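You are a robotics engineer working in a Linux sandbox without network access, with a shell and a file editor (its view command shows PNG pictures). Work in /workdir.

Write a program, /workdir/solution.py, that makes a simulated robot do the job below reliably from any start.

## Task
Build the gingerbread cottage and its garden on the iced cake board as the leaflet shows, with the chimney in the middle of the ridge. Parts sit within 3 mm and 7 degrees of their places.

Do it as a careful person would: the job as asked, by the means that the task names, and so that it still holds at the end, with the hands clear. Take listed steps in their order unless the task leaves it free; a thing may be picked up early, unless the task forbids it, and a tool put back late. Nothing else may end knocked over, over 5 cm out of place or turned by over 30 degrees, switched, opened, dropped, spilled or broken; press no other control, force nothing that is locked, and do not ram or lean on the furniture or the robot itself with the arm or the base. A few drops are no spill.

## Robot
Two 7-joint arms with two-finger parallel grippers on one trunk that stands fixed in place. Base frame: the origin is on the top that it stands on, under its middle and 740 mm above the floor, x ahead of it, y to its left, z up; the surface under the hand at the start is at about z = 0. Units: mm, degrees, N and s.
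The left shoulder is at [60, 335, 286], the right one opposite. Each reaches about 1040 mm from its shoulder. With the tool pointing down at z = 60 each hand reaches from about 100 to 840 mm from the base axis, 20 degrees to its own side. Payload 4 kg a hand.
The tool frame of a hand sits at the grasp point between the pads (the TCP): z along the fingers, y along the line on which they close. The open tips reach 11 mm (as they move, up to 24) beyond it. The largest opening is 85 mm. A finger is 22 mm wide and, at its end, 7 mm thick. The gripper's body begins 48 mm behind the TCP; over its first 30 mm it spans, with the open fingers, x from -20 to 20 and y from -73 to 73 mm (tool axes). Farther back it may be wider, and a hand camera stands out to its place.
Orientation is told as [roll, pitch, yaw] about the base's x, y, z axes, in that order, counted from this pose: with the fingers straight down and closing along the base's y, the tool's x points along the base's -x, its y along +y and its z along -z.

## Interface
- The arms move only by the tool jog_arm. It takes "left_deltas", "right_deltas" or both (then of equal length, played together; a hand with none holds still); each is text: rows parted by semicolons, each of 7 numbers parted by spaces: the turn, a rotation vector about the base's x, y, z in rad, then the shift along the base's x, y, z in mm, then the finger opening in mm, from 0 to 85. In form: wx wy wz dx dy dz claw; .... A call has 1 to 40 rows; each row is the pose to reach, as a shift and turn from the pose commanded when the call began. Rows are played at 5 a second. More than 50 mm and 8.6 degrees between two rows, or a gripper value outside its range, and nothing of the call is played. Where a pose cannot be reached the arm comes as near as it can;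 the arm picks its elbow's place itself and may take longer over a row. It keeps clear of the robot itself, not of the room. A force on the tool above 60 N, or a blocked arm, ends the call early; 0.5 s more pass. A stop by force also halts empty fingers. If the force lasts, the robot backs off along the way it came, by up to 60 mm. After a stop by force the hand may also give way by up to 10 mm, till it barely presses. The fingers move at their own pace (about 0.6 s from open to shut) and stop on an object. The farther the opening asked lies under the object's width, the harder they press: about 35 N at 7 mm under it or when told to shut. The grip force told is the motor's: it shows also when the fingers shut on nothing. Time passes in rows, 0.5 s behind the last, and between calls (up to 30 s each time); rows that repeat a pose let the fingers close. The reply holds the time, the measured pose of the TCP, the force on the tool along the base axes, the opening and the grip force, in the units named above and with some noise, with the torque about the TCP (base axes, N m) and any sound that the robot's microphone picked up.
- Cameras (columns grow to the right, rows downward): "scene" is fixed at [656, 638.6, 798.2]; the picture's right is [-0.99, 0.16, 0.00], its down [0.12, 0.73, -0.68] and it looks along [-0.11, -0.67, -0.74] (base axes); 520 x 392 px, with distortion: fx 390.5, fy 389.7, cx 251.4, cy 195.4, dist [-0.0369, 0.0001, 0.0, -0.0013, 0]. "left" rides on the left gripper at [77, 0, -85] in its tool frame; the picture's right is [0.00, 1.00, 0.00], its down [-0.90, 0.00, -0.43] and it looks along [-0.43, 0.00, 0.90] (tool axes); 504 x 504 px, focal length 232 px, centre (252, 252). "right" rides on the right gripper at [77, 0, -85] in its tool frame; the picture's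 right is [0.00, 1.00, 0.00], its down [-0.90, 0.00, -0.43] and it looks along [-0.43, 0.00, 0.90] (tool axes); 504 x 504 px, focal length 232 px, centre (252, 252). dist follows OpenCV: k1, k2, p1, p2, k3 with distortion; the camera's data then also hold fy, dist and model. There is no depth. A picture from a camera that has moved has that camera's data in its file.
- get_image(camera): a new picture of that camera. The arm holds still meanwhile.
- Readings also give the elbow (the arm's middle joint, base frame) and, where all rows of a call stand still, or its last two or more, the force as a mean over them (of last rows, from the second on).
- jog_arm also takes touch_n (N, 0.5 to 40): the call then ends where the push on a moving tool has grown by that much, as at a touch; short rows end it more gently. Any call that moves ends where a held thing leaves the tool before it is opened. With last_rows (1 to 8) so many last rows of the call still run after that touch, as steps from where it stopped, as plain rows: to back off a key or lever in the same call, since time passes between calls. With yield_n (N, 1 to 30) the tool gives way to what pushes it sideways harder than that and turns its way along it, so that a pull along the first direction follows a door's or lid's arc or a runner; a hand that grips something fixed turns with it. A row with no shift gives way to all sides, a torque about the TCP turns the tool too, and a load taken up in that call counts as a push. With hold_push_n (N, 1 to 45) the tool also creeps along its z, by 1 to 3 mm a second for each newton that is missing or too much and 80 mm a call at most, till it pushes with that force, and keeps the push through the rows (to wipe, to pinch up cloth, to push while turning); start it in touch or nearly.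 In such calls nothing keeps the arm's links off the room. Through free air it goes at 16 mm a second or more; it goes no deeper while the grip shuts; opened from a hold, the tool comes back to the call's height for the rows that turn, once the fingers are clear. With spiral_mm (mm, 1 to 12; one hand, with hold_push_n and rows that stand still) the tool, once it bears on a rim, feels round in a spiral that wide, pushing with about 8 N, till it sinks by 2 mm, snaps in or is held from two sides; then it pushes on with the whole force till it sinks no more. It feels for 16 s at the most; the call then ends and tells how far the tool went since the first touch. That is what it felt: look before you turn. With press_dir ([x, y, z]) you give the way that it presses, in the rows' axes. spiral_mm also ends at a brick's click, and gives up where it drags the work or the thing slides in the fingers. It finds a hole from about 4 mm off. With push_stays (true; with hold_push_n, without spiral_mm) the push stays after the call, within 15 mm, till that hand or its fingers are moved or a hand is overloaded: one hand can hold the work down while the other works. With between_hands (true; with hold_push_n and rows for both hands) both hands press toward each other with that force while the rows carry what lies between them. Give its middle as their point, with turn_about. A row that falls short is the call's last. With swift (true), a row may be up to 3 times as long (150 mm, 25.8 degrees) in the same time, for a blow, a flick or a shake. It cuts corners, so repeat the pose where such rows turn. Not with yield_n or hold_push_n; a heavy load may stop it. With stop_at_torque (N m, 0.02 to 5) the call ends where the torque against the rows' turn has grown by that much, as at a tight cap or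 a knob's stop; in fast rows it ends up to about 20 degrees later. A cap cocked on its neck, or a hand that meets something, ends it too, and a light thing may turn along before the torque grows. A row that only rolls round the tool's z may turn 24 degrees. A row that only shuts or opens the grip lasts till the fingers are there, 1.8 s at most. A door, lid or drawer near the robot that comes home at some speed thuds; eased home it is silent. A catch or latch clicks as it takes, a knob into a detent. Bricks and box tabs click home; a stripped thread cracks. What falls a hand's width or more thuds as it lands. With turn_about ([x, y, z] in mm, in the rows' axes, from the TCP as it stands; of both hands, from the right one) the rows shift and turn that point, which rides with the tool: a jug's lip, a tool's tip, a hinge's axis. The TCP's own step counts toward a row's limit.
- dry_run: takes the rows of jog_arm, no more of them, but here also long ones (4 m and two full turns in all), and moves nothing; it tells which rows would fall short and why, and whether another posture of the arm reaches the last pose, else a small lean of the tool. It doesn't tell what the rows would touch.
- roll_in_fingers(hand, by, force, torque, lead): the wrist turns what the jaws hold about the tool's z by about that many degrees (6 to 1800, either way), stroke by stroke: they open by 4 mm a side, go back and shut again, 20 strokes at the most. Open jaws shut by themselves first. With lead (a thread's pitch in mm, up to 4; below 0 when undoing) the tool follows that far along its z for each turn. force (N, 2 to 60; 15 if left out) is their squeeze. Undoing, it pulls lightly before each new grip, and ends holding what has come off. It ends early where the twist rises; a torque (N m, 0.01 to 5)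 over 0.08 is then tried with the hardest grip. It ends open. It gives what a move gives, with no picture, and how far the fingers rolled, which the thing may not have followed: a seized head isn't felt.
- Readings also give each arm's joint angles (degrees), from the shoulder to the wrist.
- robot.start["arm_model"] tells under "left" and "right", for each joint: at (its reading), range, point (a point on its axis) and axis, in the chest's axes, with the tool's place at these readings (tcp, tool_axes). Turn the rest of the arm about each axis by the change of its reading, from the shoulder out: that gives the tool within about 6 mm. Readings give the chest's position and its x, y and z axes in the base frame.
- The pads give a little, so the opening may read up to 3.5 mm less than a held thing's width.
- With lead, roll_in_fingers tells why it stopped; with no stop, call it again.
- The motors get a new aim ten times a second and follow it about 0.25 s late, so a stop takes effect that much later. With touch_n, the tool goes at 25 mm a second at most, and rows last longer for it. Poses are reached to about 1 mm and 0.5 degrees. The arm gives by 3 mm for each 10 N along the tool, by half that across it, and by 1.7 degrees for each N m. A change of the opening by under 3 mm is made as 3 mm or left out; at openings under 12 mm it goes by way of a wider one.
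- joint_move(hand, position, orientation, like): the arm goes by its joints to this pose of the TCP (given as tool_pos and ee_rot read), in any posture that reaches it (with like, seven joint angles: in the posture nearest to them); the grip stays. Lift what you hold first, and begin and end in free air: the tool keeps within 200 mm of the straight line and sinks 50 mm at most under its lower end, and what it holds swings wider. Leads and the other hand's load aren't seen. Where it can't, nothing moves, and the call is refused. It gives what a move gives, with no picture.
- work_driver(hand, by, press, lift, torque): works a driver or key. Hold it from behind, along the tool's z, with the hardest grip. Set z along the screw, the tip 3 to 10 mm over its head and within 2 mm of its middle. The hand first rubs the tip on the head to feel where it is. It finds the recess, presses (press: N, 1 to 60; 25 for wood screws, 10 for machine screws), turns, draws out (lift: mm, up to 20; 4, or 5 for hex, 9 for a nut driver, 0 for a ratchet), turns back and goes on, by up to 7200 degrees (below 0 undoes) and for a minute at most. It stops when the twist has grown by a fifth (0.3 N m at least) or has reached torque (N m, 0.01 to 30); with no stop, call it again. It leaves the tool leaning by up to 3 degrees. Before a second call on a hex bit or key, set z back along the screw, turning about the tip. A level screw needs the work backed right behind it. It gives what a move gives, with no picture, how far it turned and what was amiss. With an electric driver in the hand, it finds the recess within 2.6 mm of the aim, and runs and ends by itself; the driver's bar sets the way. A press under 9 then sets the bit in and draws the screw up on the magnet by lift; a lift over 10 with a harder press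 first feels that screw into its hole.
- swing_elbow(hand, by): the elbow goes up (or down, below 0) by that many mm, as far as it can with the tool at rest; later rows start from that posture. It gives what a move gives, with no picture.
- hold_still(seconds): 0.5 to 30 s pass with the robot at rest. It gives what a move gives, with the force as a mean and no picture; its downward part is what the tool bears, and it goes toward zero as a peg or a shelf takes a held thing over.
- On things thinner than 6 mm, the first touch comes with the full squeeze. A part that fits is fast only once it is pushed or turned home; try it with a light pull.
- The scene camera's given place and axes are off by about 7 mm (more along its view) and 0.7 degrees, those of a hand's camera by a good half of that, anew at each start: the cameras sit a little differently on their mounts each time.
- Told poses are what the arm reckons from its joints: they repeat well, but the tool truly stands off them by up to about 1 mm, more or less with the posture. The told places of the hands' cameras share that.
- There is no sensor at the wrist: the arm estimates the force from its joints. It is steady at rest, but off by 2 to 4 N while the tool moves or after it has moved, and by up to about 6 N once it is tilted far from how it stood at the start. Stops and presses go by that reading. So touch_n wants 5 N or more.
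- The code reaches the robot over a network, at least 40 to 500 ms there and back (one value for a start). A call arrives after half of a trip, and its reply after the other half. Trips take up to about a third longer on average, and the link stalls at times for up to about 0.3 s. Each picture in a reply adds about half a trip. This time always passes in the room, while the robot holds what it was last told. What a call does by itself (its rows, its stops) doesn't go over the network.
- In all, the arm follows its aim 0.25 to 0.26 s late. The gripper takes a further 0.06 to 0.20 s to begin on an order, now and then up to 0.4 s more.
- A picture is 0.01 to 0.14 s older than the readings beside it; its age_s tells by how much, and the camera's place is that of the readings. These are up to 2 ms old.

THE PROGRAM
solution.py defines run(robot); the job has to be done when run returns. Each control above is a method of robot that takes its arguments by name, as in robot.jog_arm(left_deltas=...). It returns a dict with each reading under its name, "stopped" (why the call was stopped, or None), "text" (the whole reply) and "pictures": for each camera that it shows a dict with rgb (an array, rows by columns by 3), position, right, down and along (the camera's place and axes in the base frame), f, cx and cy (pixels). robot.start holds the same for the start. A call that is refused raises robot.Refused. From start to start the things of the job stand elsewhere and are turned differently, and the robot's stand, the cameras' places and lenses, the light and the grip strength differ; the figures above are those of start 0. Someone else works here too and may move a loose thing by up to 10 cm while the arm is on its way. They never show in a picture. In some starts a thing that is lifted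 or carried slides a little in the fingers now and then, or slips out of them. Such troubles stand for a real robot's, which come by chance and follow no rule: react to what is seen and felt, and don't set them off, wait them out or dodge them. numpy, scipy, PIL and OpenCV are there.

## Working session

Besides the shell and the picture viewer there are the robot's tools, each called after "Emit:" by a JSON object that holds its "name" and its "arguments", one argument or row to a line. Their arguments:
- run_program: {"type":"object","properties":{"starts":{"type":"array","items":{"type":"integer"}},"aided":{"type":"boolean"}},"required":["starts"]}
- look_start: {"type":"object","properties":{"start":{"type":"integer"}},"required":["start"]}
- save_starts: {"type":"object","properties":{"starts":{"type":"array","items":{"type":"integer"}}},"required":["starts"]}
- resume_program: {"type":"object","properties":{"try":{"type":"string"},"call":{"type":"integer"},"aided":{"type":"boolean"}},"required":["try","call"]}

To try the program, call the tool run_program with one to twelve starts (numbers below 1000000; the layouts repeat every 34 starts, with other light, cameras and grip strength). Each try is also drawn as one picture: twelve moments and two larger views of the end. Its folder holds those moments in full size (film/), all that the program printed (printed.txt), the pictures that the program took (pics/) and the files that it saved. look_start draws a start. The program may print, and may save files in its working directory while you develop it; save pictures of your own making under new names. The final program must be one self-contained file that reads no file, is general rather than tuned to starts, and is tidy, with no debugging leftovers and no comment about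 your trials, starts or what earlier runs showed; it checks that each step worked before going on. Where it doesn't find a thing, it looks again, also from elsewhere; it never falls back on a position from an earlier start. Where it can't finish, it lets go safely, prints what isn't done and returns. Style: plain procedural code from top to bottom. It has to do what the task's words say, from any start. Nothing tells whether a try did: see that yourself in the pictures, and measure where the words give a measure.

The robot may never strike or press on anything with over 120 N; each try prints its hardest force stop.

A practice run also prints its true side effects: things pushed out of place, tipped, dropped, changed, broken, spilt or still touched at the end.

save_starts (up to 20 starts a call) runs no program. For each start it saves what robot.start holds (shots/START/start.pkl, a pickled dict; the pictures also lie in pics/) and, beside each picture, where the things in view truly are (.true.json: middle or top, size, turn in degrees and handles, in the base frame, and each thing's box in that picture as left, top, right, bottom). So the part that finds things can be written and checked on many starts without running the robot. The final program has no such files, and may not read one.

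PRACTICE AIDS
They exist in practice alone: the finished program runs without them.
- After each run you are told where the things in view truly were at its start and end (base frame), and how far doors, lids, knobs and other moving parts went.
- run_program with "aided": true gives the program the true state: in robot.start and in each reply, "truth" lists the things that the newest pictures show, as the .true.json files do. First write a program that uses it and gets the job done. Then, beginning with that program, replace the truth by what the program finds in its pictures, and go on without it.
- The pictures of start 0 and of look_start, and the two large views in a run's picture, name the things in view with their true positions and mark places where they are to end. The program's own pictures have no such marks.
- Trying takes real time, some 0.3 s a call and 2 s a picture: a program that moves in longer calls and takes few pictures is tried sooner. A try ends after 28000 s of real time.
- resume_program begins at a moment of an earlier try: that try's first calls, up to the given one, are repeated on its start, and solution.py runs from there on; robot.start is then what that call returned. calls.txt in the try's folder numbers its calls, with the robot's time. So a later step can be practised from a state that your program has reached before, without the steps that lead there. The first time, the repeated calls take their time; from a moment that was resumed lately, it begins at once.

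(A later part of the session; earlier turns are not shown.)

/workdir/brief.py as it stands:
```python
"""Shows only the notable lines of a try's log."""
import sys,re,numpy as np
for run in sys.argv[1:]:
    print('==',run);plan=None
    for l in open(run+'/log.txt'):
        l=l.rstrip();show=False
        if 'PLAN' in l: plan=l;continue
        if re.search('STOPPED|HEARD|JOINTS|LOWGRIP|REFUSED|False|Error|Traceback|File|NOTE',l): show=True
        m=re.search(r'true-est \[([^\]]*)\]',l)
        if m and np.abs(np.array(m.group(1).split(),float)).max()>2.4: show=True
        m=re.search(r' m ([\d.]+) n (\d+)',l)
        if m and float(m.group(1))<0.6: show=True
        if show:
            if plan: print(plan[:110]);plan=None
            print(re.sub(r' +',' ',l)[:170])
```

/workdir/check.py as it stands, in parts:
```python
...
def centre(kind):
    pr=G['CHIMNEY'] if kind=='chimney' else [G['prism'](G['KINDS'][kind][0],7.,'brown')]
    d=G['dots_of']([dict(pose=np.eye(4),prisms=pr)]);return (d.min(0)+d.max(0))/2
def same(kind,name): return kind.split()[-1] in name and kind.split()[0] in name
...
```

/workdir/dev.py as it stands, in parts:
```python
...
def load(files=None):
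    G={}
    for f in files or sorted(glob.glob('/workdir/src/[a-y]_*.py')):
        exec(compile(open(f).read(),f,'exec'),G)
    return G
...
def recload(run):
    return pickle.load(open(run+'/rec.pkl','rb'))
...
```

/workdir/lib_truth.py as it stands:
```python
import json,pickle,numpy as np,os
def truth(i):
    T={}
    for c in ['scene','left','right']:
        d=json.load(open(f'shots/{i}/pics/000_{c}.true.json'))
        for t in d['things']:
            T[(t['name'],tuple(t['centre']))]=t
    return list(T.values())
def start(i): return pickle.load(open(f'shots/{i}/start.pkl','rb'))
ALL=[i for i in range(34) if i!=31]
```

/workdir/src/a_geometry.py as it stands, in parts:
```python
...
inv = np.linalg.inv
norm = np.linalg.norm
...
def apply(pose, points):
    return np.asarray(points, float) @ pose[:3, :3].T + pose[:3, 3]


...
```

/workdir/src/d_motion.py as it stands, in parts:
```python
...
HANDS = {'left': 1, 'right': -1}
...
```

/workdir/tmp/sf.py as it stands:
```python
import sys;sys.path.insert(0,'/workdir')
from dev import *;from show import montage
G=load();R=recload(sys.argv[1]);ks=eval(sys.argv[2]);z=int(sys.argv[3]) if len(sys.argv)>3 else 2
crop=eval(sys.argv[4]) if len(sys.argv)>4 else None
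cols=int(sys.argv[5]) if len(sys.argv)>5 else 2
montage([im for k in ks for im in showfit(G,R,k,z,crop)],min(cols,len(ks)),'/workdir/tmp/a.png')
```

```bash
cd /workdir && python3 check.py runs/013_start* && python3 brief.py runs/013_start* | cut -c1-150
```

```text
runs/013_start0 OK  | worst 1.6 mm (lower tree half), yaw 1, tilt 1 341 END real 1129
runs/013_start10 BAD fence: 145.7mm yaw 0 tilt 0  | worst 145.7 mm (fence), yaw 1, tilt 0 318 END real 933
runs/013_start3 BAD roof slab: 7.7mm yaw -0 tilt 0; fence: 145.9mm yaw -0 tilt 0; fence: 145.5mm yaw -0 tilt 0  | worst 145.9 mm (fence), yaw 1, tilt 0 310 END real 924
runs/013_start4 BAD roof slab: 8.4mm yaw 0 tilt 0; fence: 146.2mm yaw 0 tilt 0  | worst 146.2 mm (fence), yaw 0, tilt 0 308 END real 1104
runs/013_start5 BAD roof slab: 4.8mm yaw -5 tilt 0; chimney: 381.1mm yaw 77 tilt 0; lower tree half: 16.3mm yaw 0 tilt 1; upper tree half: 403.4mm yaw -10 tilt 0; tall sunflower: 305.9mm yaw 80 tilt 0; short sunflower: 243.8mm yaw 80 tilt 0; short sunflower: 256.8mm yaw 80 tilt 0; cat: 382.8mm yaw 80 tilt 0; fence: 114.2mm yaw 80 tilt 0; fence: 234.6mm yaw 80 tilt 0  | worst 403.4 mm (upper tree half), yaw 80, tilt 1 176 END real 564
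runs/013_start7 BAD tall sunflower: unseen; fence: 145.5mm yaw 0 tilt 0  | worst 145.5 mm (fence), yaw 0, tilt 0 328 END real 1079
== runs/013_start0
196 PLAN upper tree half ('left', 'board', 'tilt 12 w 7.0 cost 17') t 445.9 real 664
212 fit 78 v [59] board m 0.53 n 220 [-0.08 -0.42 -0.24 0.01 0.11 -0.24]
212 fit 79 v [59] board m 0.55 n 221 [ 2.13 -2.24 -0.23 0.01 0.11 1.72]
212 INSPECT False off [0. 0. 0. 0. 0. 0.]
212 PLAN tall sunflower ('right', 'board', 'tilt 24 w 7.0 cost 11') t 479.0 real 719
225 fit 82 v [62] board m 0.12 n 268 [ 0.24 5.17 -0.2 0.02 -0.02 1.47]
227 fit 83 v [63] board m 0.12 n 264 [ 0.42 5.09 -0.21 0.02 -0.01 1.35]
229 fit 85 v [64] tall sunflower m 0.57 n 14 [-0.3 -0.13 -0.01 0.05 0.03 0.01] true-est [-0.5 0.5 -0.3] yaw -0 tilt 0
236 PLAN short sunflower ('right', 'board', 'tilt 0 w 7.0 cost 3') t 533.6 real 801
249 fit 92 v [69] short sunflower m 0.00 n 4 [0. 0. 0. 0. 0. 0.] true-est [-0.7 1.1 0.2] yaw -0 tilt 0
272 PLAN cat ('right', 'board', 'tilt 0 w 26 cost 2') t 605.0 real 922
286 fit 106 v [79] cat m 0.56 n 16 [-0.2 -0.07 0.04 0.02 -0.05 0. ] true-est [-0.5 -1.2 0.6] yaw -0 tilt 0
289 fit 107 v [80] cat m 0.00 n 19 [0. 0. 0. 0. 0. 0.] true-est [-0.1 -0.2 0.8] yaw 0 tilt 1
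293 PLAN fence ('right', 'board', 'tilt 0 w 7.0 cost 6') t 644.9 real 993
304 LOWGRIP 1.8 6.7
313 PLAN fence ('left', 'board', 'tilt 0 w 7.0 cost 9') t 682.0 real 1061
324 fit 119 v [89] board m 0.49 n 346 [ 0.28 0.88 -1.02 0.29 0.19 0.07]
326 fit 120 v [90] board m 0.52 n 353 [ 0.11 0.84 -0.48 0.32 0.14 0.17]
328 fit 121 v [91] board m 0.55 n 362 [ 0.25 0.89 -0.48 0.29 0.13 0.09]
330 fit 122 v [92] board m 0.56 n 347 [ 0.21 0.99 -0.65 0.29 0.12 0.13]
333 fit 124 v [93] fence m 0.53 n 30 [-0.13 -0.1 -0.15 -0. 0.02 -0.04] true-est [ 0.6 -0.3 -0.1] yaw 0 tilt 0
== runs/013_start10
5 fit 0 v [1] board m 0.41 n 903 [-2.41 1.49 -0.19 -0. 0.66 -0.51]
67 PLAN door gable ('right', 'board', 'tilt 0 w 7.0 cost 5') t 143.8 real 198
75 view 22 held door gable true-est [ 2.5 -0.6 0.3] yaw -0 tilt 0 F 4.3
194 PLAN upper tree half ('left', 'board', 'tilt 0 w 7.0 cost 16') t 398.8 real 600
210 fit 80 v [59] upper tree half m 0.41 n 34 [-1.05 0.13 -0.61 -0.03 -0.82 -0.08] true-est [ 0.7 -0.7 -0.5] yaw 0 tilt 0
210 INSPECT False off [0. 0. 0. 0. 0. 0.]
244 PLAN short sunflower ('right', 'board', 'tilt 0 w 7.0 cost 3') t 492.1 real 745
260 fit 99 v [73] short sunflower m 0.58 n 19 [ 0. -0.02 0.01 -0.05 0. -0. ] true-est [-0.8 -1. -0.3] yaw 0 tilt 0
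264 PLAN cat ('right', 'board', 'tilt 0 w 26 cost 1') t 527.2 real 807
280 fit 106 v [78] cat m 0.00 n 15 [0. 0. 0. 0. 0. 0.] true-est [0.8 1.1 0.3] yaw 0 tilt 0
304 PLAN fence ('left', 'board', 'tilt 0 w 7.0 cost 9') t 589.2 real 907
308 fit 117 v [85] fence m 0.00 n 4 [0. 0. 0. 0. 0. 0.] true-est [ 0.4 -0.6 0. ] yaw 0 tilt 0
308 TAKE False
308 PLAN fence ('left', 'board', 'tilt 0 w 7.0 cost 6') t 601.1 real 918
310 fit 119 v [86] fence m 0.00 n 4 [0. 0. 0. 0. 0. 0.] true-est [ 0.6 -0.6 -0.1] yaw 0 tilt 0
310 TAKE False
310 PLAN fence ('left', 'board', 'tilt 0 w 7.0 cost 6') t 603.8 real 921
312 fit 121 v [87] fence m 0.00 n 4 [0. 0. 0. 0. 0. 0.] true-est [ 0.5 -0.5 -0.1] yaw 0 tilt 0
312 TAKE False
312 PLAN fence ('left', 'board', 'tilt 0 w 7.0 cost 6') t 606.6 real 924
314 fit 123 v [88] fence m 0.00 n 4 [0. 0. 0. 0. 0. 0.] true-est [ 0.4 -0.6 -0.1] yaw 0 tilt 0
314 TAKE False
== runs/013_start3
17 fit 10 v [6] board m 0.34 n 863 [ 0.84 -4.06 -2.54 0.43 -0.26 0. ]
27 PLAN wall ('right', 'board', 'tilt 0 w 7.0 cost 2') t 80.7 real 88
38 LOWGRIP 1.8 6.8
47 PLAN wall ('left', 'board', 'tilt 0 w 7.0 cost 5') t 116.5 real 154
63 view 19 held wall true-est [-3.6 0.6 2.8] yaw -0 tilt 3 F 2.5
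63 fit 30 v [19] wall m 0.92 n 52 [-0.18 -0.04 -0.09 0.09 -0.18 -0.01] true-est [-3.3 0.7 2.9] yaw -0 tilt 3
67 PLAN door gable ('right', 'board', 'tilt 0 w 7.0 cost 9') t 153.6 real 215
70 JOINTS right [-20.3, 0.9, -33.7, 130.8, 0.7, 48.6, -105.3]
85 PLAN window gable ('left', 'board', 'tilt 0 w 7.0 cost 7') t 192.4 real 271
95 LOWGRIP 1.7 6.8
103 PLAN roof slab ('left', 'board', 'tilt 0 w 7.0 cost 2') t 232.0 real 331
111 LOWGRIP 1.9 6.8
116 view 34 held roof slab true-est [ 1.5 -3. 1. ] yaw 0 tilt 38 F 4.2
116 fit 51 v [34] roof slab m 0.51 n 63 [ 0. 0.28 0.15 -0.22 -0.02 -0.02] true-est [ 1.5 -3.5 0.8] yaw 0 tilt 38
122 fit 53 v [35] roof slab m 0.32 n 91 [-1.96 0.09 0.29 -0.54 -0.26 -0.37] true-est [ 1.4 -0.8 7.7] yaw 0 tilt 45
122 INSPECT False off [ 0. 0. -0. -0. -0. -0.]
152 PLAN chimney ('left', 'board', 'tilt 0 w 24 cost 2') t 337.4 real 497
168 view 46 held chimney true-est [ 3. -1.1 -0.2] yaw -0 tilt 0 F 2.7
174 fit 64 v [48] chimney m 1.00 n 27 [-0.13 0. -0.71 0. -0.51 0. ] true-est [2.4 1.1 2.6] yaw -0 tilt 1
178 fit 66 v [49] chimney m 0.93 n 42 [-0.28 -0.1 -0.7 -0.16 -0.24 -0.01] true-est [1.6 0.7 2.6] yaw 0 tilt 0
200 PLAN upper tree half ('left', 'board', 'tilt 0 w 7.0 cost 17') t 418.1 real 638
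216 fit 80 v [59] upper tree half m 0.52 n 33 [-0.23 0.17 -0.28 -0.2 -0.19 -0.12] true-est [ 0.2 -1.1 -1. ] yaw 0 tilt 0
250 PLAN short sunflower ('right', 'board', 'tilt 0 w 7.0 cost 1') t 512.3 real 783
259 fit 97 v [72] board m 0.56 n 363 [ 0.53 0.72 -0.19 0.11 0.03 -0.06]
259 fit 98 v [72] short sunflower m 0.34 n 29 [-0.26 -0.98 0.16 0.33 -0.04 -0.05] true-est [-1.9 1. 0.6] yaw 0 tilt 1
262 view 73 held short sunflower true-est [-2.8 -0. 0.1] yaw 0 tilt 1 F 2.5
262 fit 99 v [73] short sunflower m 0.52 n 25 [-0.03 -0.84 -0.02 0.29 -0.01 -0.04] true-est [-2.8 1. 0.1] yaw 0 tilt 1
266 PLAN cat ('right', 'board', 'tilt 0 w 26 cost 1') t 543.0 real 827
283 view 77 held cat true-est [-1.4 0. -5. ] yaw 0 tilt 0 F 2.6
283 fit 105 v [77] cat m 0.00 n 23 [0. 0. 0. 0. 0. 0.] true-est [-1.4 0. -5. ] yaw 0 tilt 0
286 fit 106 v [78] cat m 0.45 n 22 [-0.48 -0.23 -0.4 0.11 -0.17 0.01] true-est [-1.2 1.1 0. ] yaw 0 tilt 0
290 PLAN fence ('right', 'board', 'tilt 0 w 7.0 cost 6') t 579.5 real 884
292 fit 110 v [80] fence m 0.00 n 7 [0. 0. 0. 0. 0. 0.] true-est [0. 0.9 1.8] yaw 0 tilt 0
292 TAKE False
292 PLAN fence ('right', 'board', 'tilt 0 w 7.0 cost 6') t 585.6 real 891
294 fit 112 v [81] fence m 0.00 n 7 [0. 0. 0. 0. 0. 0.] true-est [0.1 0.9 1.8] yaw 0 tilt 0
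294 TAKE False
294 PLAN fence ('right', 'board', 'tilt 0 w 7.0 cost 6') t 588.5 real 894
296 fit 114 v [82] fence m 0.00 n 7 [0. 0. 0. 0. 0. 0.] true-est [0. 0.9 1.8] yaw 0 tilt 0
296 TAKE False
296 PLAN fence ('right', 'board', 'tilt 0 w 7.0 cost 6') t 591.4 real 897
298 fit 116 v [83] fence m 0.00 n 6 [0. 0. 0. 0. 0. 0.] true-est [-0. 1. 1.7] yaw 0 tilt 0
298 TAKE False
298 PLAN fence ('right', 'board', 'tilt 0 w 7.0 cost 6') t 594.3 real 900
300 fit 118 v [84] fence m 0.00 n 7 [0. 0. 0. 0. 0. 0.] true-est [-0. 0.9 1.8] yaw 0 tilt 0
300 TAKE False
300 PLAN fence ('right', 'board', 'tilt 0 w 7.0 cost 6') t 597.2 real 904
302 fit 120 v [85] fence m 0.00 n 6 [0. 0. 0. 0. 0. 0.] true-est [0.1 0.9 1.8] yaw 0 tilt 0
302 TAKE False
302 PLAN fence ('right', 'board', 'tilt 0 w 7.0 cost 6') t 600.0 real 908
304 fit 122 v [86] fence m 0.00 n 7 [0. 0. 0. 0. 0. 0.] true-est [0. 0.9 1.8] yaw 0 tilt 0
304 TAKE False
304 PLAN fence ('right', 'board', 'tilt 0 w 7.0 cost 6') t 603.0 real 911
306 fit 124 v [87] fence m 0.00 n 7 [0. 0. 0. 0. 0. 0.] true-est [-0. 0.9 1.7] yaw 0 tilt 0
306 TAKE False
== runs/013_start4
27 PLAN wall ('right', 'board', 'tilt 0 w 7.0 cost 1') t 86.7 real 93
41 view 14 held wall true-est [-1.1 -1. 4.6] yaw 0 tilt 1 F 4.1
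41 fit 22 v [14] wall m 0.63 n 57 [-0.05 0.17 0.06 -0.2 -0.08 0.02] true-est [-1. -1.3 4.6] yaw 0 tilt 1
63 PLAN door gable ('left', 'board', 'tilt 0 w 7.0 cost 6') t 165.3 real 230
72 fit 35 v [23] door gable m 1.00 n 29 [-0.62 0.33 -0.09 -0.27 -0.33 -0.02] true-est [-1. -0.8 2.5] yaw 0 tilt 1
114 PLAN roof slab ('right', 'board', 'tilt 0 w 7.0 cost 11') t 282.2 real 426
129 fit 57 v [39] roof slab m 0.57 n 70 [ 0.1 0.17 0.08 -0.13 0.04 -0.08] true-est [ 0.1 -2. 1.1] yaw 0 tilt 29
135 fit 59 v [40] roof slab m 0.91 n 43 [-0.42 1.19 0.52 0.11 -0.13 -0.29] true-est [-0.7 -0. 8. ] yaw 0 tilt 45
144 PLAN chimney ('left', 'board', 'tilt 0 w 24 cost 2') t 361.6 real 544
159 fit 62 v [47] chimney m 0.54 n 28 [ 0.27 0. -0.5 0. -0.05 0. ] true-est [ 0.8 -0. 0.5] yaw -0 tilt 1
162 fit 63 v [48] chimney m 0.56 n 25 [-0.27 0. 0.19 0.01 -0.11 0.01] true-est [1.5 0.3 0.8] yaw -0 tilt 1
166 fit 65 v [49] chimney m 0.93 n 45 [-0.36 -0.04 -0.83 -0.44 -0.3 0.08] true-est [ 0.8 -0. 2.7] yaw -0 tilt 0
184 PLAN upper tree half ('left', 'board', 'tilt 0 w 7.0 cost 16') t 450.0 real 692
200 fit 79 v [59] upper tree half m 0.57 n 35 [-0.09 -0.26 0.13 0.08 0.06 0.07] true-est [ 1. -0.4 -0.2] yaw -0 tilt 0
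218 PLAN short sunflower ('right', 'board', 'tilt 0 w 7.0 cost 2') t 529.6 real 809
230 view 68 held short sunflower true-est [-1.2 0.3 2.5] yaw 0 tilt 1 F 3.7
230 fit 91 v [68] short sunflower m 0.80 n 15 [ 0. -0.08 0.01 0.01 0. 0. ] true-est [-1.2 0.3 2.5] yaw 0 tilt 1
234 PLAN short sunflower ('left', 'board', 'tilt 0 w 7.0 cost 7') t 566.0 real 865
252 fit 99 v [74] board m 0.52 n 673 [ 0. 0.18 -1.6 -0.28 -0.24 0.09]
252 INSPECT False off [-0. -0. 0. 0. 0. 0.]
252 PLAN cat ('right', 'board', 'tilt 0 w 26 cost 5') t 613.2 real 927
270 fit 104 v [78] cat m 0.44 n 16 [ 0.42 0.22 0.47 -0.08 0.03 -0. ] true-est [-1.1 1.2 0.3] yaw -0 tilt 0
274 PLAN fence ('right', 'board', 'tilt 0 w 7.0 cost 7') t 659.8 real 1008
276 fit 108 v [80] fence m 0.00 n 6 [0. 0. 0. 0. 0. 0.] true-est [-1. 0.7 -0.2] yaw 0 tilt 0
276 TAKE False
276 PLAN fence ('right', 'board', 'tilt 0 w 7.0 cost 7') t 667.0 real 1016
278 fit 110 v [81] fence m 0.00 n 7 [0. 0. 0. 0. 0. 0.] true-est [-1. 0.7 -0. ] yaw 0 tilt 0
278 TAKE False
278 PLAN fence ('right', 'board', 'tilt 0 w 7.0 cost 7') t 670.8 real 1021
280 fit 112 v [82] fence m 0.00 n 7 [0. 0. 0. 0. 0. 0.] true-est [-1. 0.7 0. ] yaw 0 tilt 0
280 TAKE False
280 PLAN fence ('right', 'board', 'tilt 0 w 7.0 cost 7') t 674.6 real 1026
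282 fit 114 v [83] fence m 0.00 n 7 [0. 0. 0. 0. 0. 0.] true-est [-1. 0.7 0. ] yaw 0 tilt 0
282 TAKE False
== runs/013_start5
5 fit 0 v [1] board m 0.08 n 800 [-2.82 -1.44 0.29 0.01 -0.05 1.47]
27 PLAN wall ('right', 'board', 'tilt 0 w 7.0 cost 1') t 74.7 real 79
33 view 12 held wall true-est [-3.7 -0.4 1.3] yaw -0 tilt 1 F 2.8
36 view 13 held wall true-est [-4.4 -0. 1.5] yaw -0 tilt 1 F 3.1
36 fit 22 v [13] wall m 0.72 n 76 [-0.19 -1.04 0.07 0.5 -0.09 -0.09] true-est [-4.1 1.3 1.4] yaw -0 tilt 1
39 view 14 held wall true-est [-3.6 0.4 0.9] yaw 0 tilt 0 F 2.4
39 fit 23 v [14] wall m 0.75 n 73 [ 0.14 0.01 -0.06 -0.01 0.1 0.08] true-est [-3.8 0.4 0.9] yaw 0 tilt 0
43 PLAN wall ('left', 'board', 'tilt 0 w 7.0 cost 4') t 98.7 real 122
60 view 18 held wall true-est [-2.9 -0.2 0.2] yaw 0 tilt 1 F 2.8
67 PLAN door gable ('right', 'board', 'tilt 0 w 7.0 cost 6') t 137.8 real 193
78 view 23 held door gable true-est [-0.4 3.6 1.3] yaw -0 tilt 0 F 3.3
78 fit 36 v [23] door gable m 0.93 n 61 [-0.03 0.76 -0.07 -0.32 -0.03 -0.1 ] true-est [-0.4 2.6 1.4] yaw 0 tilt 0
85 PLAN window gable ('left', 'board', 'tilt 0 w 7.0 cost 7') t 177.9 real 255
103 fit 46 v [30] window gable m 0.75 n 68 [-0.73 0.03 -0.75 -0.16 0.09 0.06] true-est [-0. 2.7 0.2] yaw 1 tilt 0
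103 PLAN roof slab ('left', 'board', 'tilt 0 w 7.0 cost 2') t 215.7 real 317
109 view 32 held roof slab true-est [-2.5 -0.5 0.2] yaw 0 tilt 1 F 2.8
112 view 33 held roof slab true-est [-3.1 -0.3 -0.1] yaw 1 tilt 33 F 2.8
116 view 34 held roof slab true-est [-3.2 -1.7 -0.1] yaw -1 tilt 33 F 3.1
116 fit 51 v [34] roof slab m 0.84 n 56 [-0.02 -0.05 -0.25 -0.06 -0.04 -0.08] true-est [-3.1 -1.7 0.2] yaw -1 tilt 33
122 fit 53 v [35] roof slab m 0.59 n 22 [-0.14 0.07 0. 0.27 -0.02 -0.24] true-est [-2.4 -0.8 -1.9] yaw -0 tilt 45
122 PLAN roof slab ('right', 'board', 'tilt 0 w 7.0 cost 17') t 249.0 real 382
130 view 37 held roof slab true-est [-2.6 1.5 0.1] yaw -0 tilt 0 F 3.2
138 view 39 held roof slab true-est [ 1.6 -1.6 3.7] yaw 0 tilt 19 F 4.0
138 fit 58 v [39] roof slab m 0.70 n 61 [ 0.22 0.25 0.07 -0.2 0.03 0.05] true-est [ 1.4 -2.1 3.6] yaw 0 tilt 19
144 fit 60 v [40] roof slab m 0.37 n 90 [-0.06 0.95 1.8 3.5 0.15 0.14] true-est [5.2 2.3 1.9] yaw -5 tilt 45
144 INSPECT False off [ 0. 0. 0. 0. -0. -0.]
153 PLAN chimney ('left', 'board', 'tilt 0 w 24 cost 3') t 319.8 real 493
155 fit 61 v [45] chimney m 0.00 n 61 [0. 0. 0. 0. 0. 0.] true-est [-57.8 11. 0. ] yaw 3 tilt 0
155 TAKE False
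155 PLAN chimney ('left', 'board', 'tilt 0 w 24 cost 3') t 326.3 real 501
157 fit 62 v [46] chimney m 0.00 n 61 [0. 0. 0. 0. 0. 0.] true-est [-91.6 16. 0. ] yaw 4 tilt 0
157 TAKE False
157 PLAN chimney ('left', 'board', 'tilt 0 w 24 cost 3') t 328.7 real 505
159 fit 63 v [47] chimney m 0.00 n 61 [0. 0. 0. 0. 0. 0.] true-est [-91.6 16. 0. ] yaw 4 tilt 0
159 TAKE False
159 PLAN chimney ('left', 'board', 'tilt 0 w 24 cost 3') t 331.0 real 508
161 fit 64 v [48] chimney m 0.00 n 61 [0. 0. 0. 0. 0. 0.] true-est [-91.6 16. 0. ] yaw 4 tilt 0
161 TAKE False
161 PLAN lower tree half ('left', 'board', 'tilt 0 w 7.0 cost 1') t 333.3 real 511
170 view 51 held lower tree half true-est [-2.5 2.8 -0.3] yaw 0 tilt 1 F 3.3
170 fit 67 v [51] board m 0.45 n 403 [-0.22 0.89 -0.06 0.01 -0.17 -0.09]
172 view 52 held lower tree half true-est [-1.6 2.6 0.6] yaw 0 tilt 1 F 2.8
172 fit 68 v [52] board m 0.44 n 405 [-0.38 0.86 -0.19 -0.01 -0.16 -0.07]
174 fit 69 v [53] board m 0.44 n 405 [-0.38 0.8 -0.25 -0.04 -0.15 -0.09]
176 view 54 held lower tree half true-est [-2.4 2.5 0.6] yaw 0 tilt 1 F 3.1
176 fit 70 v [54] board m 0.44 n 405 [-0.49 0.92 -0.17 0.01 -0.15 -0.1 ]
176 PUT False
176 Traceback (most recent call last):
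 File "solution.py", line 974, in run
 File "solution.py", line 894, in run
 raise RuntimeError('put')
RuntimeError: put
== runs/013_start7
7 fit 2 v [2] board m 0.32 n 840 [-4.41 6.38 0.49 0.21 -0.29 0.07]
170 PLAN chimney ('left', 'board', 'tilt 45 w 24 cost 21') t 397.4 real 563
172 fit 68 v [50] chimney m 1.00 n 62 [ 0.29 0.08 -0.05 0.15 -0.04 -0.02] true-est [-2.5 -0.4 0. ] yaw 71 tilt 88
180 view 51 held chimney true-est [-2.9 -0.5 0.6] yaw 68 tilt 88 F 2.8
191 PLAN lower tree half ('left', 'board', 'tilt 0 w 7.0 cost 2') t 439.4 real 634
204 view 58 held lower tree half true-est [-1.4 -0.4 2.5] yaw -0 tilt 5 F 4.4
204 fit 78 v [58] lower tree half m 0.87 n 30 [-0.04 -0.07 0.01 -0.05 -0.01 0.01] true-est [-1.4 -0.4 2.5] yaw -0 tilt 5
262 PLAN short sunflower ('right', 'board', 'tilt 0 w 7.0 cost 2') t 598.1 real 881
274 fit 106 v [78] short sunflower m 0.57 n 21 [ 0. -0.07 0.01 0.12 0. 0.01] true-est [-0. 1.9 0.1] yaw 0 tilt 0
278 PLAN cat ('right', 'board', 'tilt 0 w 26 cost 1') t 631.6 real 933
288 view 81 held cat true-est [-0.8 -3.3 1. ] yaw 0 tilt 0 F 2.7
291 view 82 held cat true-est [-0.2 -3.1 0.3] yaw 0 tilt 0 F 3.1
291 fit 112 v [82] cat m 0.24 n 25 [-0.19 -0.09 -0.02 0.03 -0. -0. ] true-est [ 0. -3. 0.4] yaw 0 tilt 0
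294 view 83 held cat true-est [-0.1 -2.7 0.7] yaw 0 tilt 0 F 2.9
294 fit 113 v [83] cat m 0.00 n 15 [0. 0. 0. 0. 0. 0.] true-est [-0.1 -2.7 0.7] yaw 0 tilt 0
298 PLAN fence ('right', 'board', 'tilt 0 w 7.0 cost 6') t 667.2 real 996
300 fit 117 v [85] fence m 0.00 n 5 [0. 0. 0. 0. 0. 0.] true-est [-0.3 -1.7 0.7] yaw 0 tilt 0
300 TAKE False
300 PLAN fence ('right', 'board', 'tilt 0 w 7.0 cost 6') t 674.0 real 1004
302 fit 119 v [86] fence m 0.00 n 5 [0. 0. 0. 0. 0. 0.] true-est [-0.2 -1.7 0.7] yaw 0 tilt 0
302 TAKE False
302 PLAN fence ('right', 'board', 'tilt 0 w 7.0 cost 6') t 677.3 real 1009
304 fit 121 v [87] fence m 0.00 n 5 [0. 0. 0. 0. 0. 0.] true-est [-0.2 -1.7 0.8] yaw 0 tilt 0
304 TAKE False
304 PLAN fence ('right', 'board', 'tilt 0 w 7.0 cost 6') t 680.5 real 1014
306 fit 123 v [88] fence m 0.00 n 5 [0. 0. 0. 0. 0. 0.] true-est [-0.3 -1.7 0.7] yaw 0 tilt 0
306 TAKE False
306 PLAN fence ('left', 'board', 'tilt 0 w 7.0 cost 9') t 683.9 real 1019
320 fit 128 v [92] fence m 0.43 n 30 [-0.04 0.08 0.07 -0.02 0. -0.01] true-est [-0. 0.2 0.6] yaw -0 tilt 0
```

```bash
cd /workdir && python3 - <<'EOF'
from lib_truth import *
import collections
for i in [0,3,4,5,7,10,12,20]:
    s=start(i);print(i,[(c,{k:(np.round(v,4).tolist() if k!='model' else v) for k,v in p.items() if k in('f','fy','cx','cy','dist','model')},p['rgb'].shape[:2]) for c,p in s['pictures'].items() if c!='scene'])
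EOF
grep CALIB runs/013*/log.txt; sed -n 1,40p runs/013_start5/log.txt | cut -c1-130;  python3 tmp/sf.py runs/013_start5 "[7,20,22,67]" 2 "(0,0,504,380)" 2
```

```text
0 [('right', {'f': 231.9, 'cx': 252.0, 'cy': 252.0}, (504, 504)), ('left', {'f': 231.9, 'cx': 252.0, 'cy': 252.0}, (504, 504))]
3 [('right', {'f': 231.9, 'cx': 252.0, 'cy': 252.0}, (504, 504)), ('left', {'f': 231.9, 'cx': 252.0, 'cy': 252.0}, (504, 504))]
4 [('right', {'f': 231.9, 'cx': 252.0, 'cy': 252.0}, (504, 504)), ('left', {'f': 231.9, 'cx': 252.0, 'cy': 252.0}, (504, 504))]
5 [('right', {'f': 231.9, 'cx': 252.0, 'cy': 252.0}, (504, 504)), ('left', {'f': 231.9, 'cx': 252.0, 'cy': 252.0}, (504, 504))]
7 [('right', {'f': 231.9, 'cx': 252.0, 'cy': 252.0}, (504, 504)), ('left', {'f': 231.9, 'cx': 252.0, 'cy': 252.0}, (504, 504))]
10 [('right', {'f': 231.9, 'cx': 252.0, 'cy': 252.0}, (504, 504)), ('left', {'f': 231.9, 'cx': 252.0, 'cy': 252.0}, (504, 504))]
12 [('right', {'f': 231.9, 'cx': 252.0, 'cy': 252.0}, (504, 504)), ('left', {'f': 231.9, 'cx': 252.0, 'cy': 252.0}, (504, 504))]
20 [('right', {'f': 231.9, 'cx': 252.0, 'cy': 252.0}, (504, 504)), ('left', {'f': 231.9, 'cx': 252.0, 'cy': 252.0}, (504, 504))]
runs/013_start0/log.txt:11 CALIB right [ 0.01 -0.09  4.45  0.2  -0.01 -0.04]
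runs/013_start0/log.txt:21 CALIB left [-0.47  0.6   1.78 -0.32 -0.31  0.03]
runs/013_start10/log.txt:11 CALIB right [ 2.73  0.76 -0.26  0.4  -0.07 -0.13]
runs/013_start10/log.txt:21 CALIB left [-1.21  1.82  3.18 -0.04  0.06  0.02]
runs/013_start3/log.txt:11 CALIB right [ 0.62  1.29 -5.14  0.09 -0.12  0.01]
runs/013_start3/log.txt:21 CALIB left [ 2.1  -4.12 -4.74  0.42  0.22  0.08]
runs/013_start4/log.txt:11 CALIB right [-0.9  -3.71  2.24 -0.09 -0.47 -0.1 ]
runs/013_start4/log.txt:21 CALIB left [ 4.54 -0.89 -1.74 -0.09  0.22  0.06]
runs/013_start5/log.txt:11 CALIB right [ 0.14 -0.07 -0.37 -0.33  0.25 -0.05]
runs/013_start5/log.txt:21 CALIB left [-0.58  0.74  2.66 -0.18 -0.28 -0.26]
runs/013_start7/log.txt:11 CALIB right [-2.75  4.4   2.7  -0.4   0.28 -0.35]
runs/013_start7/log.txt:21 CALIB left [1.6  1.97 1.53 0.02 0.29 0.05]
3   SEARCH 0.19 [563. -24.] -172
3   SEARCH 0.24 [379.   0.] 0
5   fit 0 v [1] board m 0.08 n 800 [-2.82 -1.44  0.29  0.01 -0.05  1.47] 
5   SEARCH 0.27 [549.  -0.] -170
5   fit 1 v [1] board m 0.92 n 679 [ 0.92 -0.15  0.18 -0.05 -0.18 -0.26] 
5   fit 2 v [1] board m 0.92 n 679 [-0.    0.    0.01 -0.01 -0.   -0.  ] 
7   fit 3 v [2] board m 0.93 n 832 [-1.32 -0.34 -0.16 -0.17 -0.   -0.04] 
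7   fit 4 v [2] board m 0.93 n 832 [-0.    0.01 -0.02 -0.01 -0.01 -0.  ] 
9   fit 5 v [3] board m 0.91 n 867 [-1.07  0.91 -0.87 -0.01  0.6  -0.02] 
9   fit 6 v [3] board m 0.91 n 867 [ 0.   -0.   -0.01  0.    0.02 -0.  ] 
11   fit 7 v [4] board m 0.90 n 697 [ 0.43  1.54 -0.94  0.43  0.1   0.03] 
11   fit 8 v [4] board m 0.89 n 696 [-0.   -0.    0.01  0.02  0.   -0.  ] 
11 CALIB right [ 0.14 -0.07 -0.37 -0.33  0.25 -0.05]
15   fit 9 v [5] board m 0.90 n 1001 [ 4.73  1.5   2.01 -0.23 -0.57 -0.47] 
15   fit 10 v [5] board m 0.90 n 1001 [-0.   -0.    0.02 -0.01 -0.    0.  ] 
17   fit 11 v [6] board m 0.95 n 979 [-2.77  1.7   2.49  0.24 -0.26 -0.04] 
17   fit 12 v [6] board m 0.95 n 979 [ 0.    0.    0.02 -0.01  0.01 -0.  ] 
19   fit 13 v [7] board m 0.91 n 913 [-3.07 -1.94  1.91  0.16  0.22 -0.04] 
19   fit 14 v [7] board m 0.91 n 914 [-0.   -0.    0.01  0.01 -0.    0.  ] 
21   fit 15 v [8] board m 0.95 n 898 [ 0.9  -3.15  1.73 -0.27  0.41  0.09] 
21   fit 16 v [8] board m 0.95 n 898 [ 0.   -0.    0.   -0.01  0.    0.  ] 
21 CALIB left [-0.58  0.74  2.66 -0.18 -0.28 -0.26]
23   SEARCH 0.19 [373.  -4.] 0
23   fit 17 v [9] rack m 0.91 n 368 [-0.14  0.72  0.02 -0.01  0.15 -0.18] 
27   SEARCH 0.18 [376.86   0.72] 0
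27   fit 18 v [10] rack m 0.94 n 383 [-1.78 -3.29 -0.29  0.13  0.08  0.3 ] 
27 PLAN wall ('right', 'board', 'tilt 0 w 7.0 cost 1') t 74.7 real 79
29   fit 19 v [11] rack m 0.93 n 404 [-0.24 -0.45 -0.25  0.14  0.01  0.04] 
29   fit 20 v [11] wall m 1.00 n 43 [-0.12 -0.01 -0.    0.01  0.03 -0.07] true-est [-2.2  0.5  0.9] yaw -0 tilt 0
32   fingers 6.5 6.7 2.8
33   view 12 held wall true-est [-3.7 -0.4  1.3] yaw -0 tilt 1 F 2.8
34  TAKE True
36   view 13 held wall true-est [-4.4 -0.   1.5] yaw -0 tilt 1 F 3.1
36   fit 21 v [13] board m 0.88 n 853 [-1.94 -0.05 -0.45  0.01 -0.03  0.39] 
36   fit 22 v [13] wall m 0.72 n 76 [-0.19 -1.04  0.07  0.5  -0.09 -0.09] true-est [-4.1  1.3  1.4] yaw -0 tilt 1
39   view 14 held wall true-est [-3.6  0.4  0.9] yaw 0 tilt 0 F 2.4
39   fit 23 v [14] wall m 0.75 n 73 [ 0.14  0.01 -0.06 -0.01  0.1   0.08] true-est [-3.8  0.4  0.9] yaw 0 tilt 0
41  PUT True
43   fit 24 v [15] board m 0.87 n 942 [-0.06  0.15  0.13  0.04 -0.01  0.03] 
43   fit 25 v [15] wall m 1.00 n 73 [-0.58  0.45 -0.1   0.62 -0.06 -0.02] true-est [-1.8  0.8 -0.1] yaw 0 tilt 0
```

View /workdir/tmp/a.png

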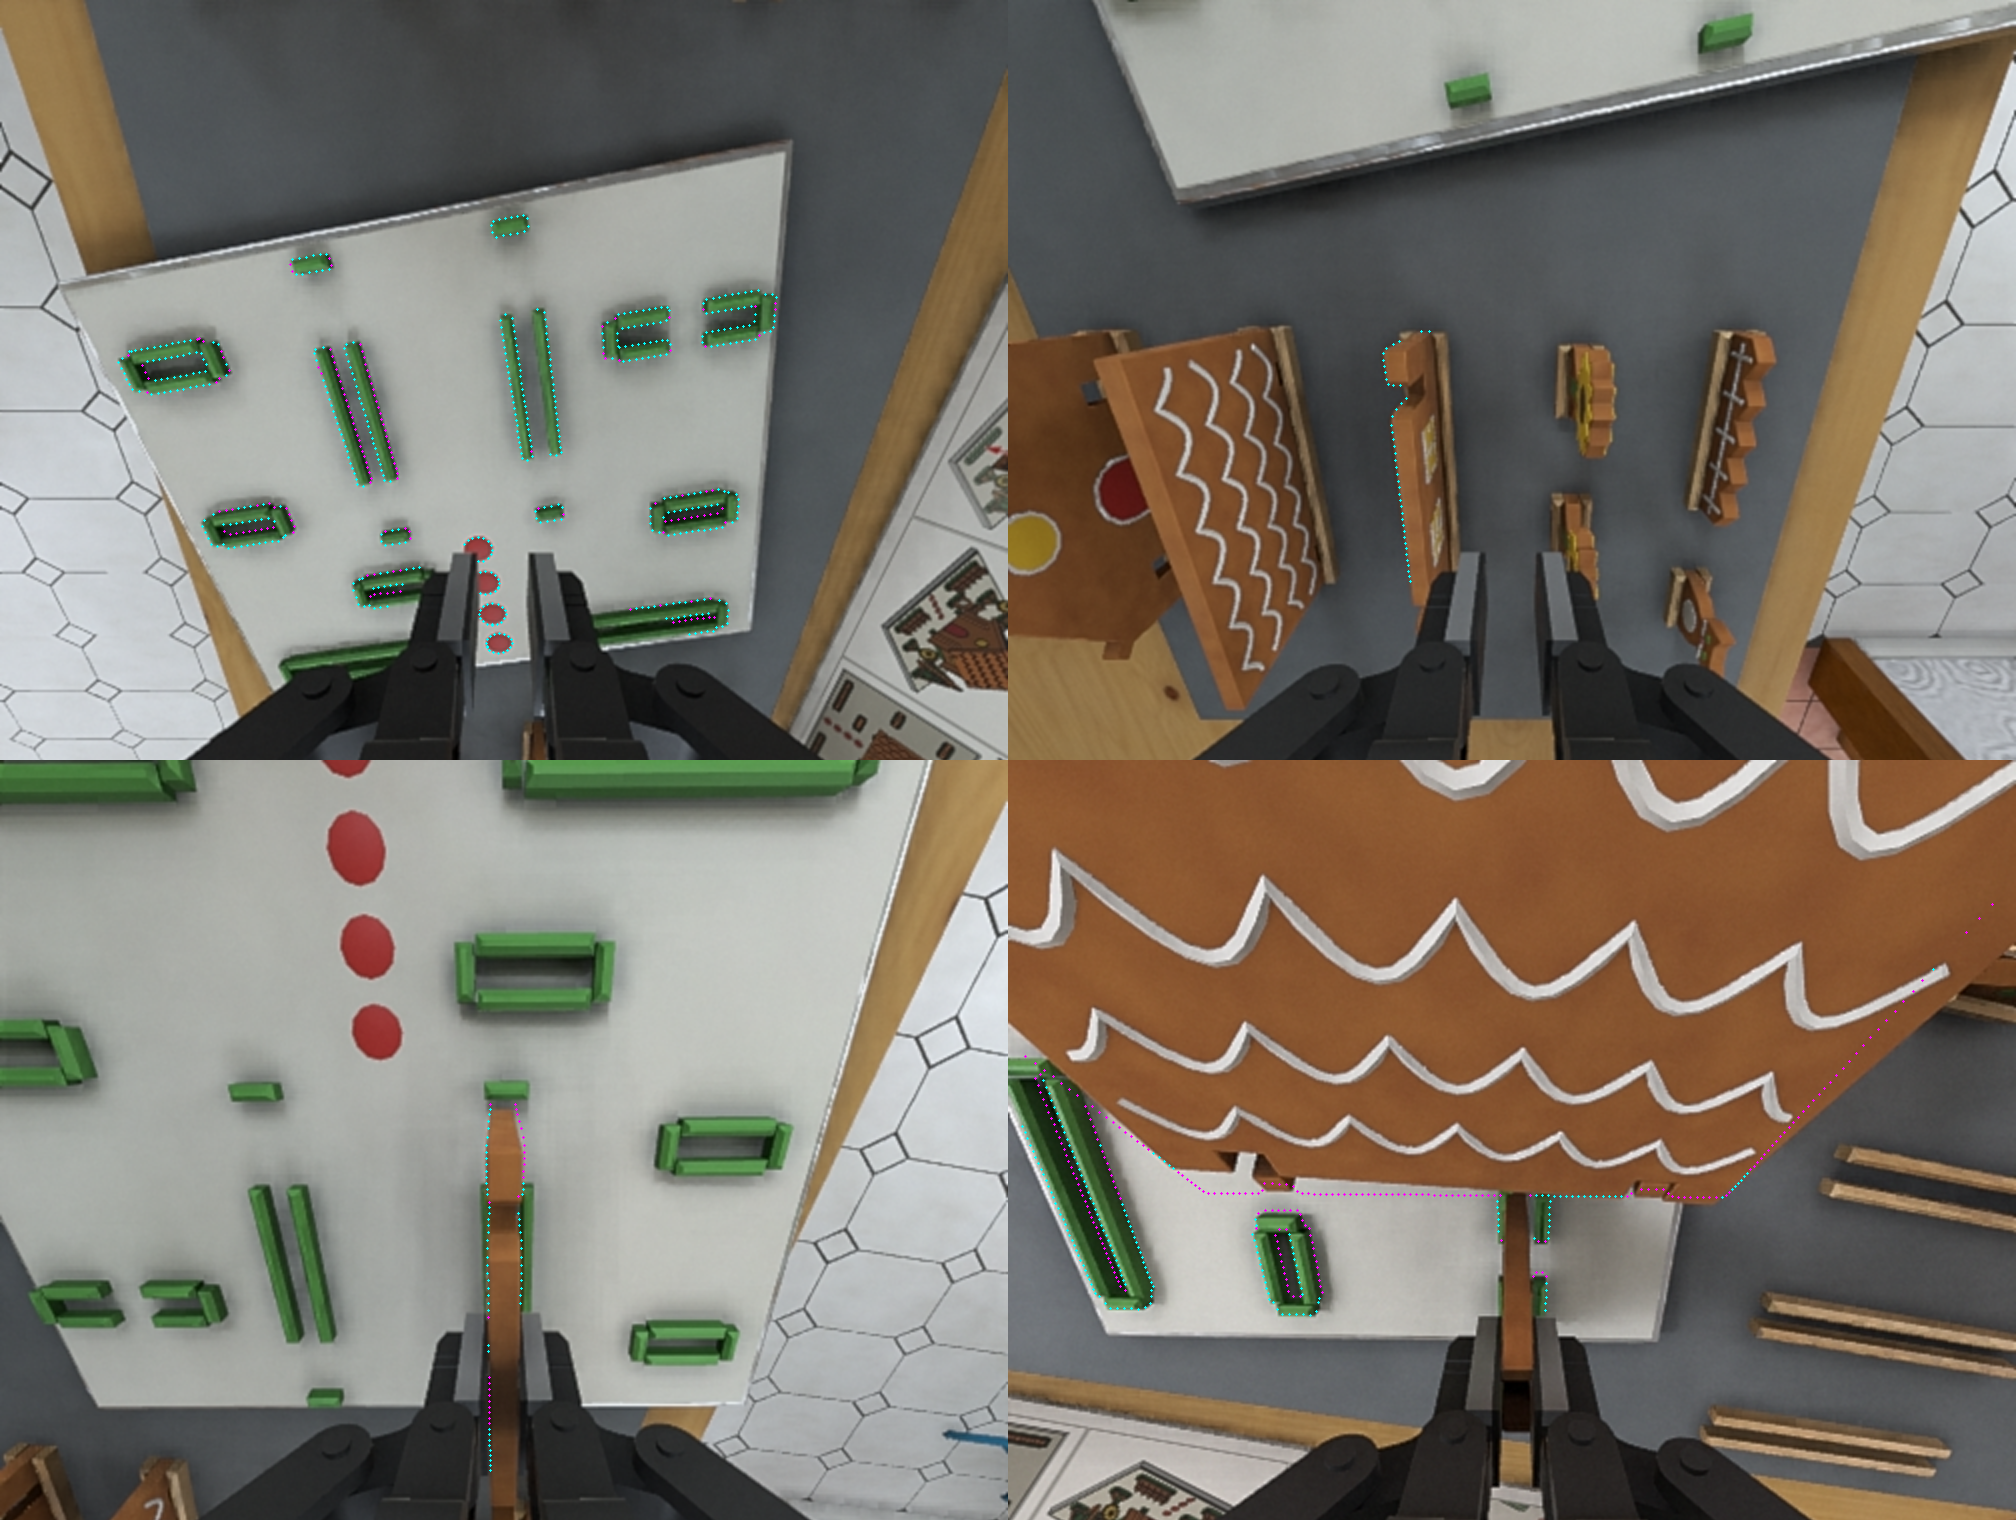

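```bash
cd /workdir && head -c 700 runs/013_start3/calls.txt; echo; cat > tmp/held.py <<'EOF'
import sys;sys.path.insert(0,'/workdir')
from dev import *
from check import centre,same
G=load();globals().update(G);np.set_printoptions(precision=1,suppress=True)
for run in sys.argv[1:]:
    R=recload(run);print(run);prev=None;line=''
    for i,V in enumerate(R['views']):
        H=[b for b in V['bodies'] if b.get('on') in HANDS]
        if not H: 
            if line:print(line)
            line='';continue
        b=H[0];c=apply(b['pose'],centre(b['kind']))
        T=[t for t in V['truth'] if same(b['kind'],t['name'])]
        if not T: continue
        t=min(T,key=lambda t:norm(t['centre']-c));p=apply(inv(V['tools'][b['on']]),t['centre'])
        if not line: line='%-16s %s v%d %s'%(b['kind'],b['on'][0],i,p);p0=p
        else: line+=' %s'%(p-p0)
EOF
python3 tmp/held.py runs/013_start3 runs/013_start5 runs/013_start7
```

```text
1 3.2 s joint_move
2 11.3 s joint_move
3 11.4 s get_image
4 18.4 s jog_arm
5 18.5 s get_image
6 22.9 s jog_arm
7 23.0 s get_image
8 27.3 s jog_arm
9 27.4 s get_image
10 31.8 s jog_arm
11 32.0 s get_image
12 40.2 s jog_arm
13 42.6 s joint_move
14 48.7 s jog_arm
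15 48.9 s get_image
16 53.2 s jog_arm
17 53.3 s get_image
18 57.8 s jog_arm
19 57.9 s get_image
20 62.3 s jog_arm
21 62.4 s get_image
22 70.7 s jog_arm
23 70.8 s get_image
24 75.3 s jog_arm
25 76.8 s joint_move
26 80.7 s jog_arm
27 80.8 s get_image
28 89.4 s jog_arm
29 89.5 s get_image
30 91.3 s jog_arm
31 94.1 s jog_arm
32 95.5 s jog_arm
33 96.8 s jog_arm
34 98.0 s jog_arm
35 99.3 s jog_arm
36 100.5 s jog_arm
37 100.6 s get_image
38 1
runs/013_start3
wall             r v12 [ 1.3  1.5 29.3] [-0.9  0.8  0.1] [-1.3  0.9 -0.1]
wall             l v17 [ 0.8 -1.1 29.7] [ 1.4  1.6 -0.2] [ 3.3  1.9 -1.4]
door gable       r v22 [ 1.7  1.5 52. ] [ 0.1  0.3 -0.3] [0.2 0.5 0.6]
window gable     l v27 [ 0.9 -1.6 51.5] [ 0.7 -0.3 -0.3] [ 0.5  0.3 -0.2]
roof slab        l v32 [ 0.4  2.1 50.1] [ 1.2 -1.3 -0.2] [ 1.9  1.  -1.3]
roof slab        r v37 [ 2.7  2.1 49.3] [-2.7 -0.5  0.1] [-2.1  0.3 -0. ]
chimney          l v46 [ 2.7  1.1 21.7] [-0.8 -2.  -0.3] [-0.4 -2.2 -0.5]
lower tree half  l v51 [ 0.9 -1.7 31.4] [-1.   3.2 -0.3] [-0.6  3.6  0.6]
upper tree half  l v56 [ 0.7 -1.7 49.5] [ 0.4  1.5 -0.5] [1.1 2.2 0.2]
tall sunflower   r v61 [ 1.2  2.  45.6] [0.4 0.3 0.3] [ 1.2 -0.6  0.2]
short sunflower  r v66 [ 1.9  1.6 32. ] [ 0.6  0.5 -0.2] [0.9 0.7 0.1]
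short sunflower  r v71 [-2.2  0.5 31.3] [ 0.  -0.3  0.2] [-0.7 -0.5  0.8]
cat              r v76 [-0.2  1.4 29.6] [0.4 0.  6.9] [-0.4  0.4  2.2]
runs/013_start5
wall             r v12 [-3.5  0.4 29.3] [-0.7 -0.3 -0.2] [-0.2  0.5  0.3]
wall             l v17 [ 2.4 -0.6 30.5] [0.5 0.4 0.3] [ 0.3  0.7 -0.5]
door gable       r v22 [ 2.3  2.  51.6] [-1.7  1.7 -0.5] [-2.4  1.1 -0.1]
window gable     l v27 [ 2.2 -0.5 51.4] [-0.1  2.6 -0.2] [ 0.3  3.1 -0.3]
roof slab        l v32 [ 2.3 -0.5 49.4] [0.6 0.2 0.3] [ 1.5 -0.5  0.7]
roof slab        r v37 [ 2.8  1.5 49.3] [-4.3 -0.4  0.8] [-3.8 -2.1 -3.3]
runs/013_start7
wall             r v12 [ 0.1  1.5 30. ] [ 1.3 -0.7 -0.2] [ 1.8 -0.7 -0.2]
wall             l v17 [-1.3 -0.4 29. ] [-0.2 -1.2 -0.2] [ 0.2 -1.1  0.3]
door gable       r v22 [ 1.5 -1.6 50.3] [-0.1 -0.4 -0.4] [0.5 0.7 0.5]
window gable     l v27 [-1.2 -0.8 51.8] [-0.1 -0.2 -0.1] [-0.4 -0.1  0.3]
roof slab        l v32 [ 2.2 -1.1 49.5] [-0.9  0.6  0.5] [-1.2  0.   0.1]
roof slab        r v37 [ 0.9 -1.5 48.9] [1.2 2.4 0.4] [1.5 2.4 0.3]
chimney          l v46 [11.   0.3 19.7] [-0.2 -0.4  0.1] [-0.5 -0.2 -0.2]
chimney          l v51 [10.2 -0.5 25.3] [-1.4 -1.  -0. ] [-1.5 -1.   0.4]
lower tree half  l v56 [-0.1 -0.8 31.6] [ 0.3 -0.3 -0.2] [ 1.6 -0.2 -2.1]
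upper tree half  l v61 [-0.7 -0.6 48.6] [ 0.2 -0.8  0.3] [ 0.2 -0.5  0.4]
tall sunflower   r v66 [ 1.5 -1.6 46.6] [-0.4  2.9  0.6] [-0.8  2.8  0.6]
short sunflower  r v71 [ 1.7 -1.6 32.4] [-0.4 -0.   0.1] [ 0.2 -0.1  0.5]
short sunflower  r v76 [ 1.2 -1.5 32.6] [-1.   2.8  0.3] [-0.4  3.3  0. ]
cat              r v81 [ 3.5  0.8 31.1] [-0.1 -0.6  0.6] [-0.6 -0.6  0.3]
fence            l v90 [-0.4 -0.8 20.5] [-0.1  0.1 -0.2] [0.2 0.5 0.1]
```

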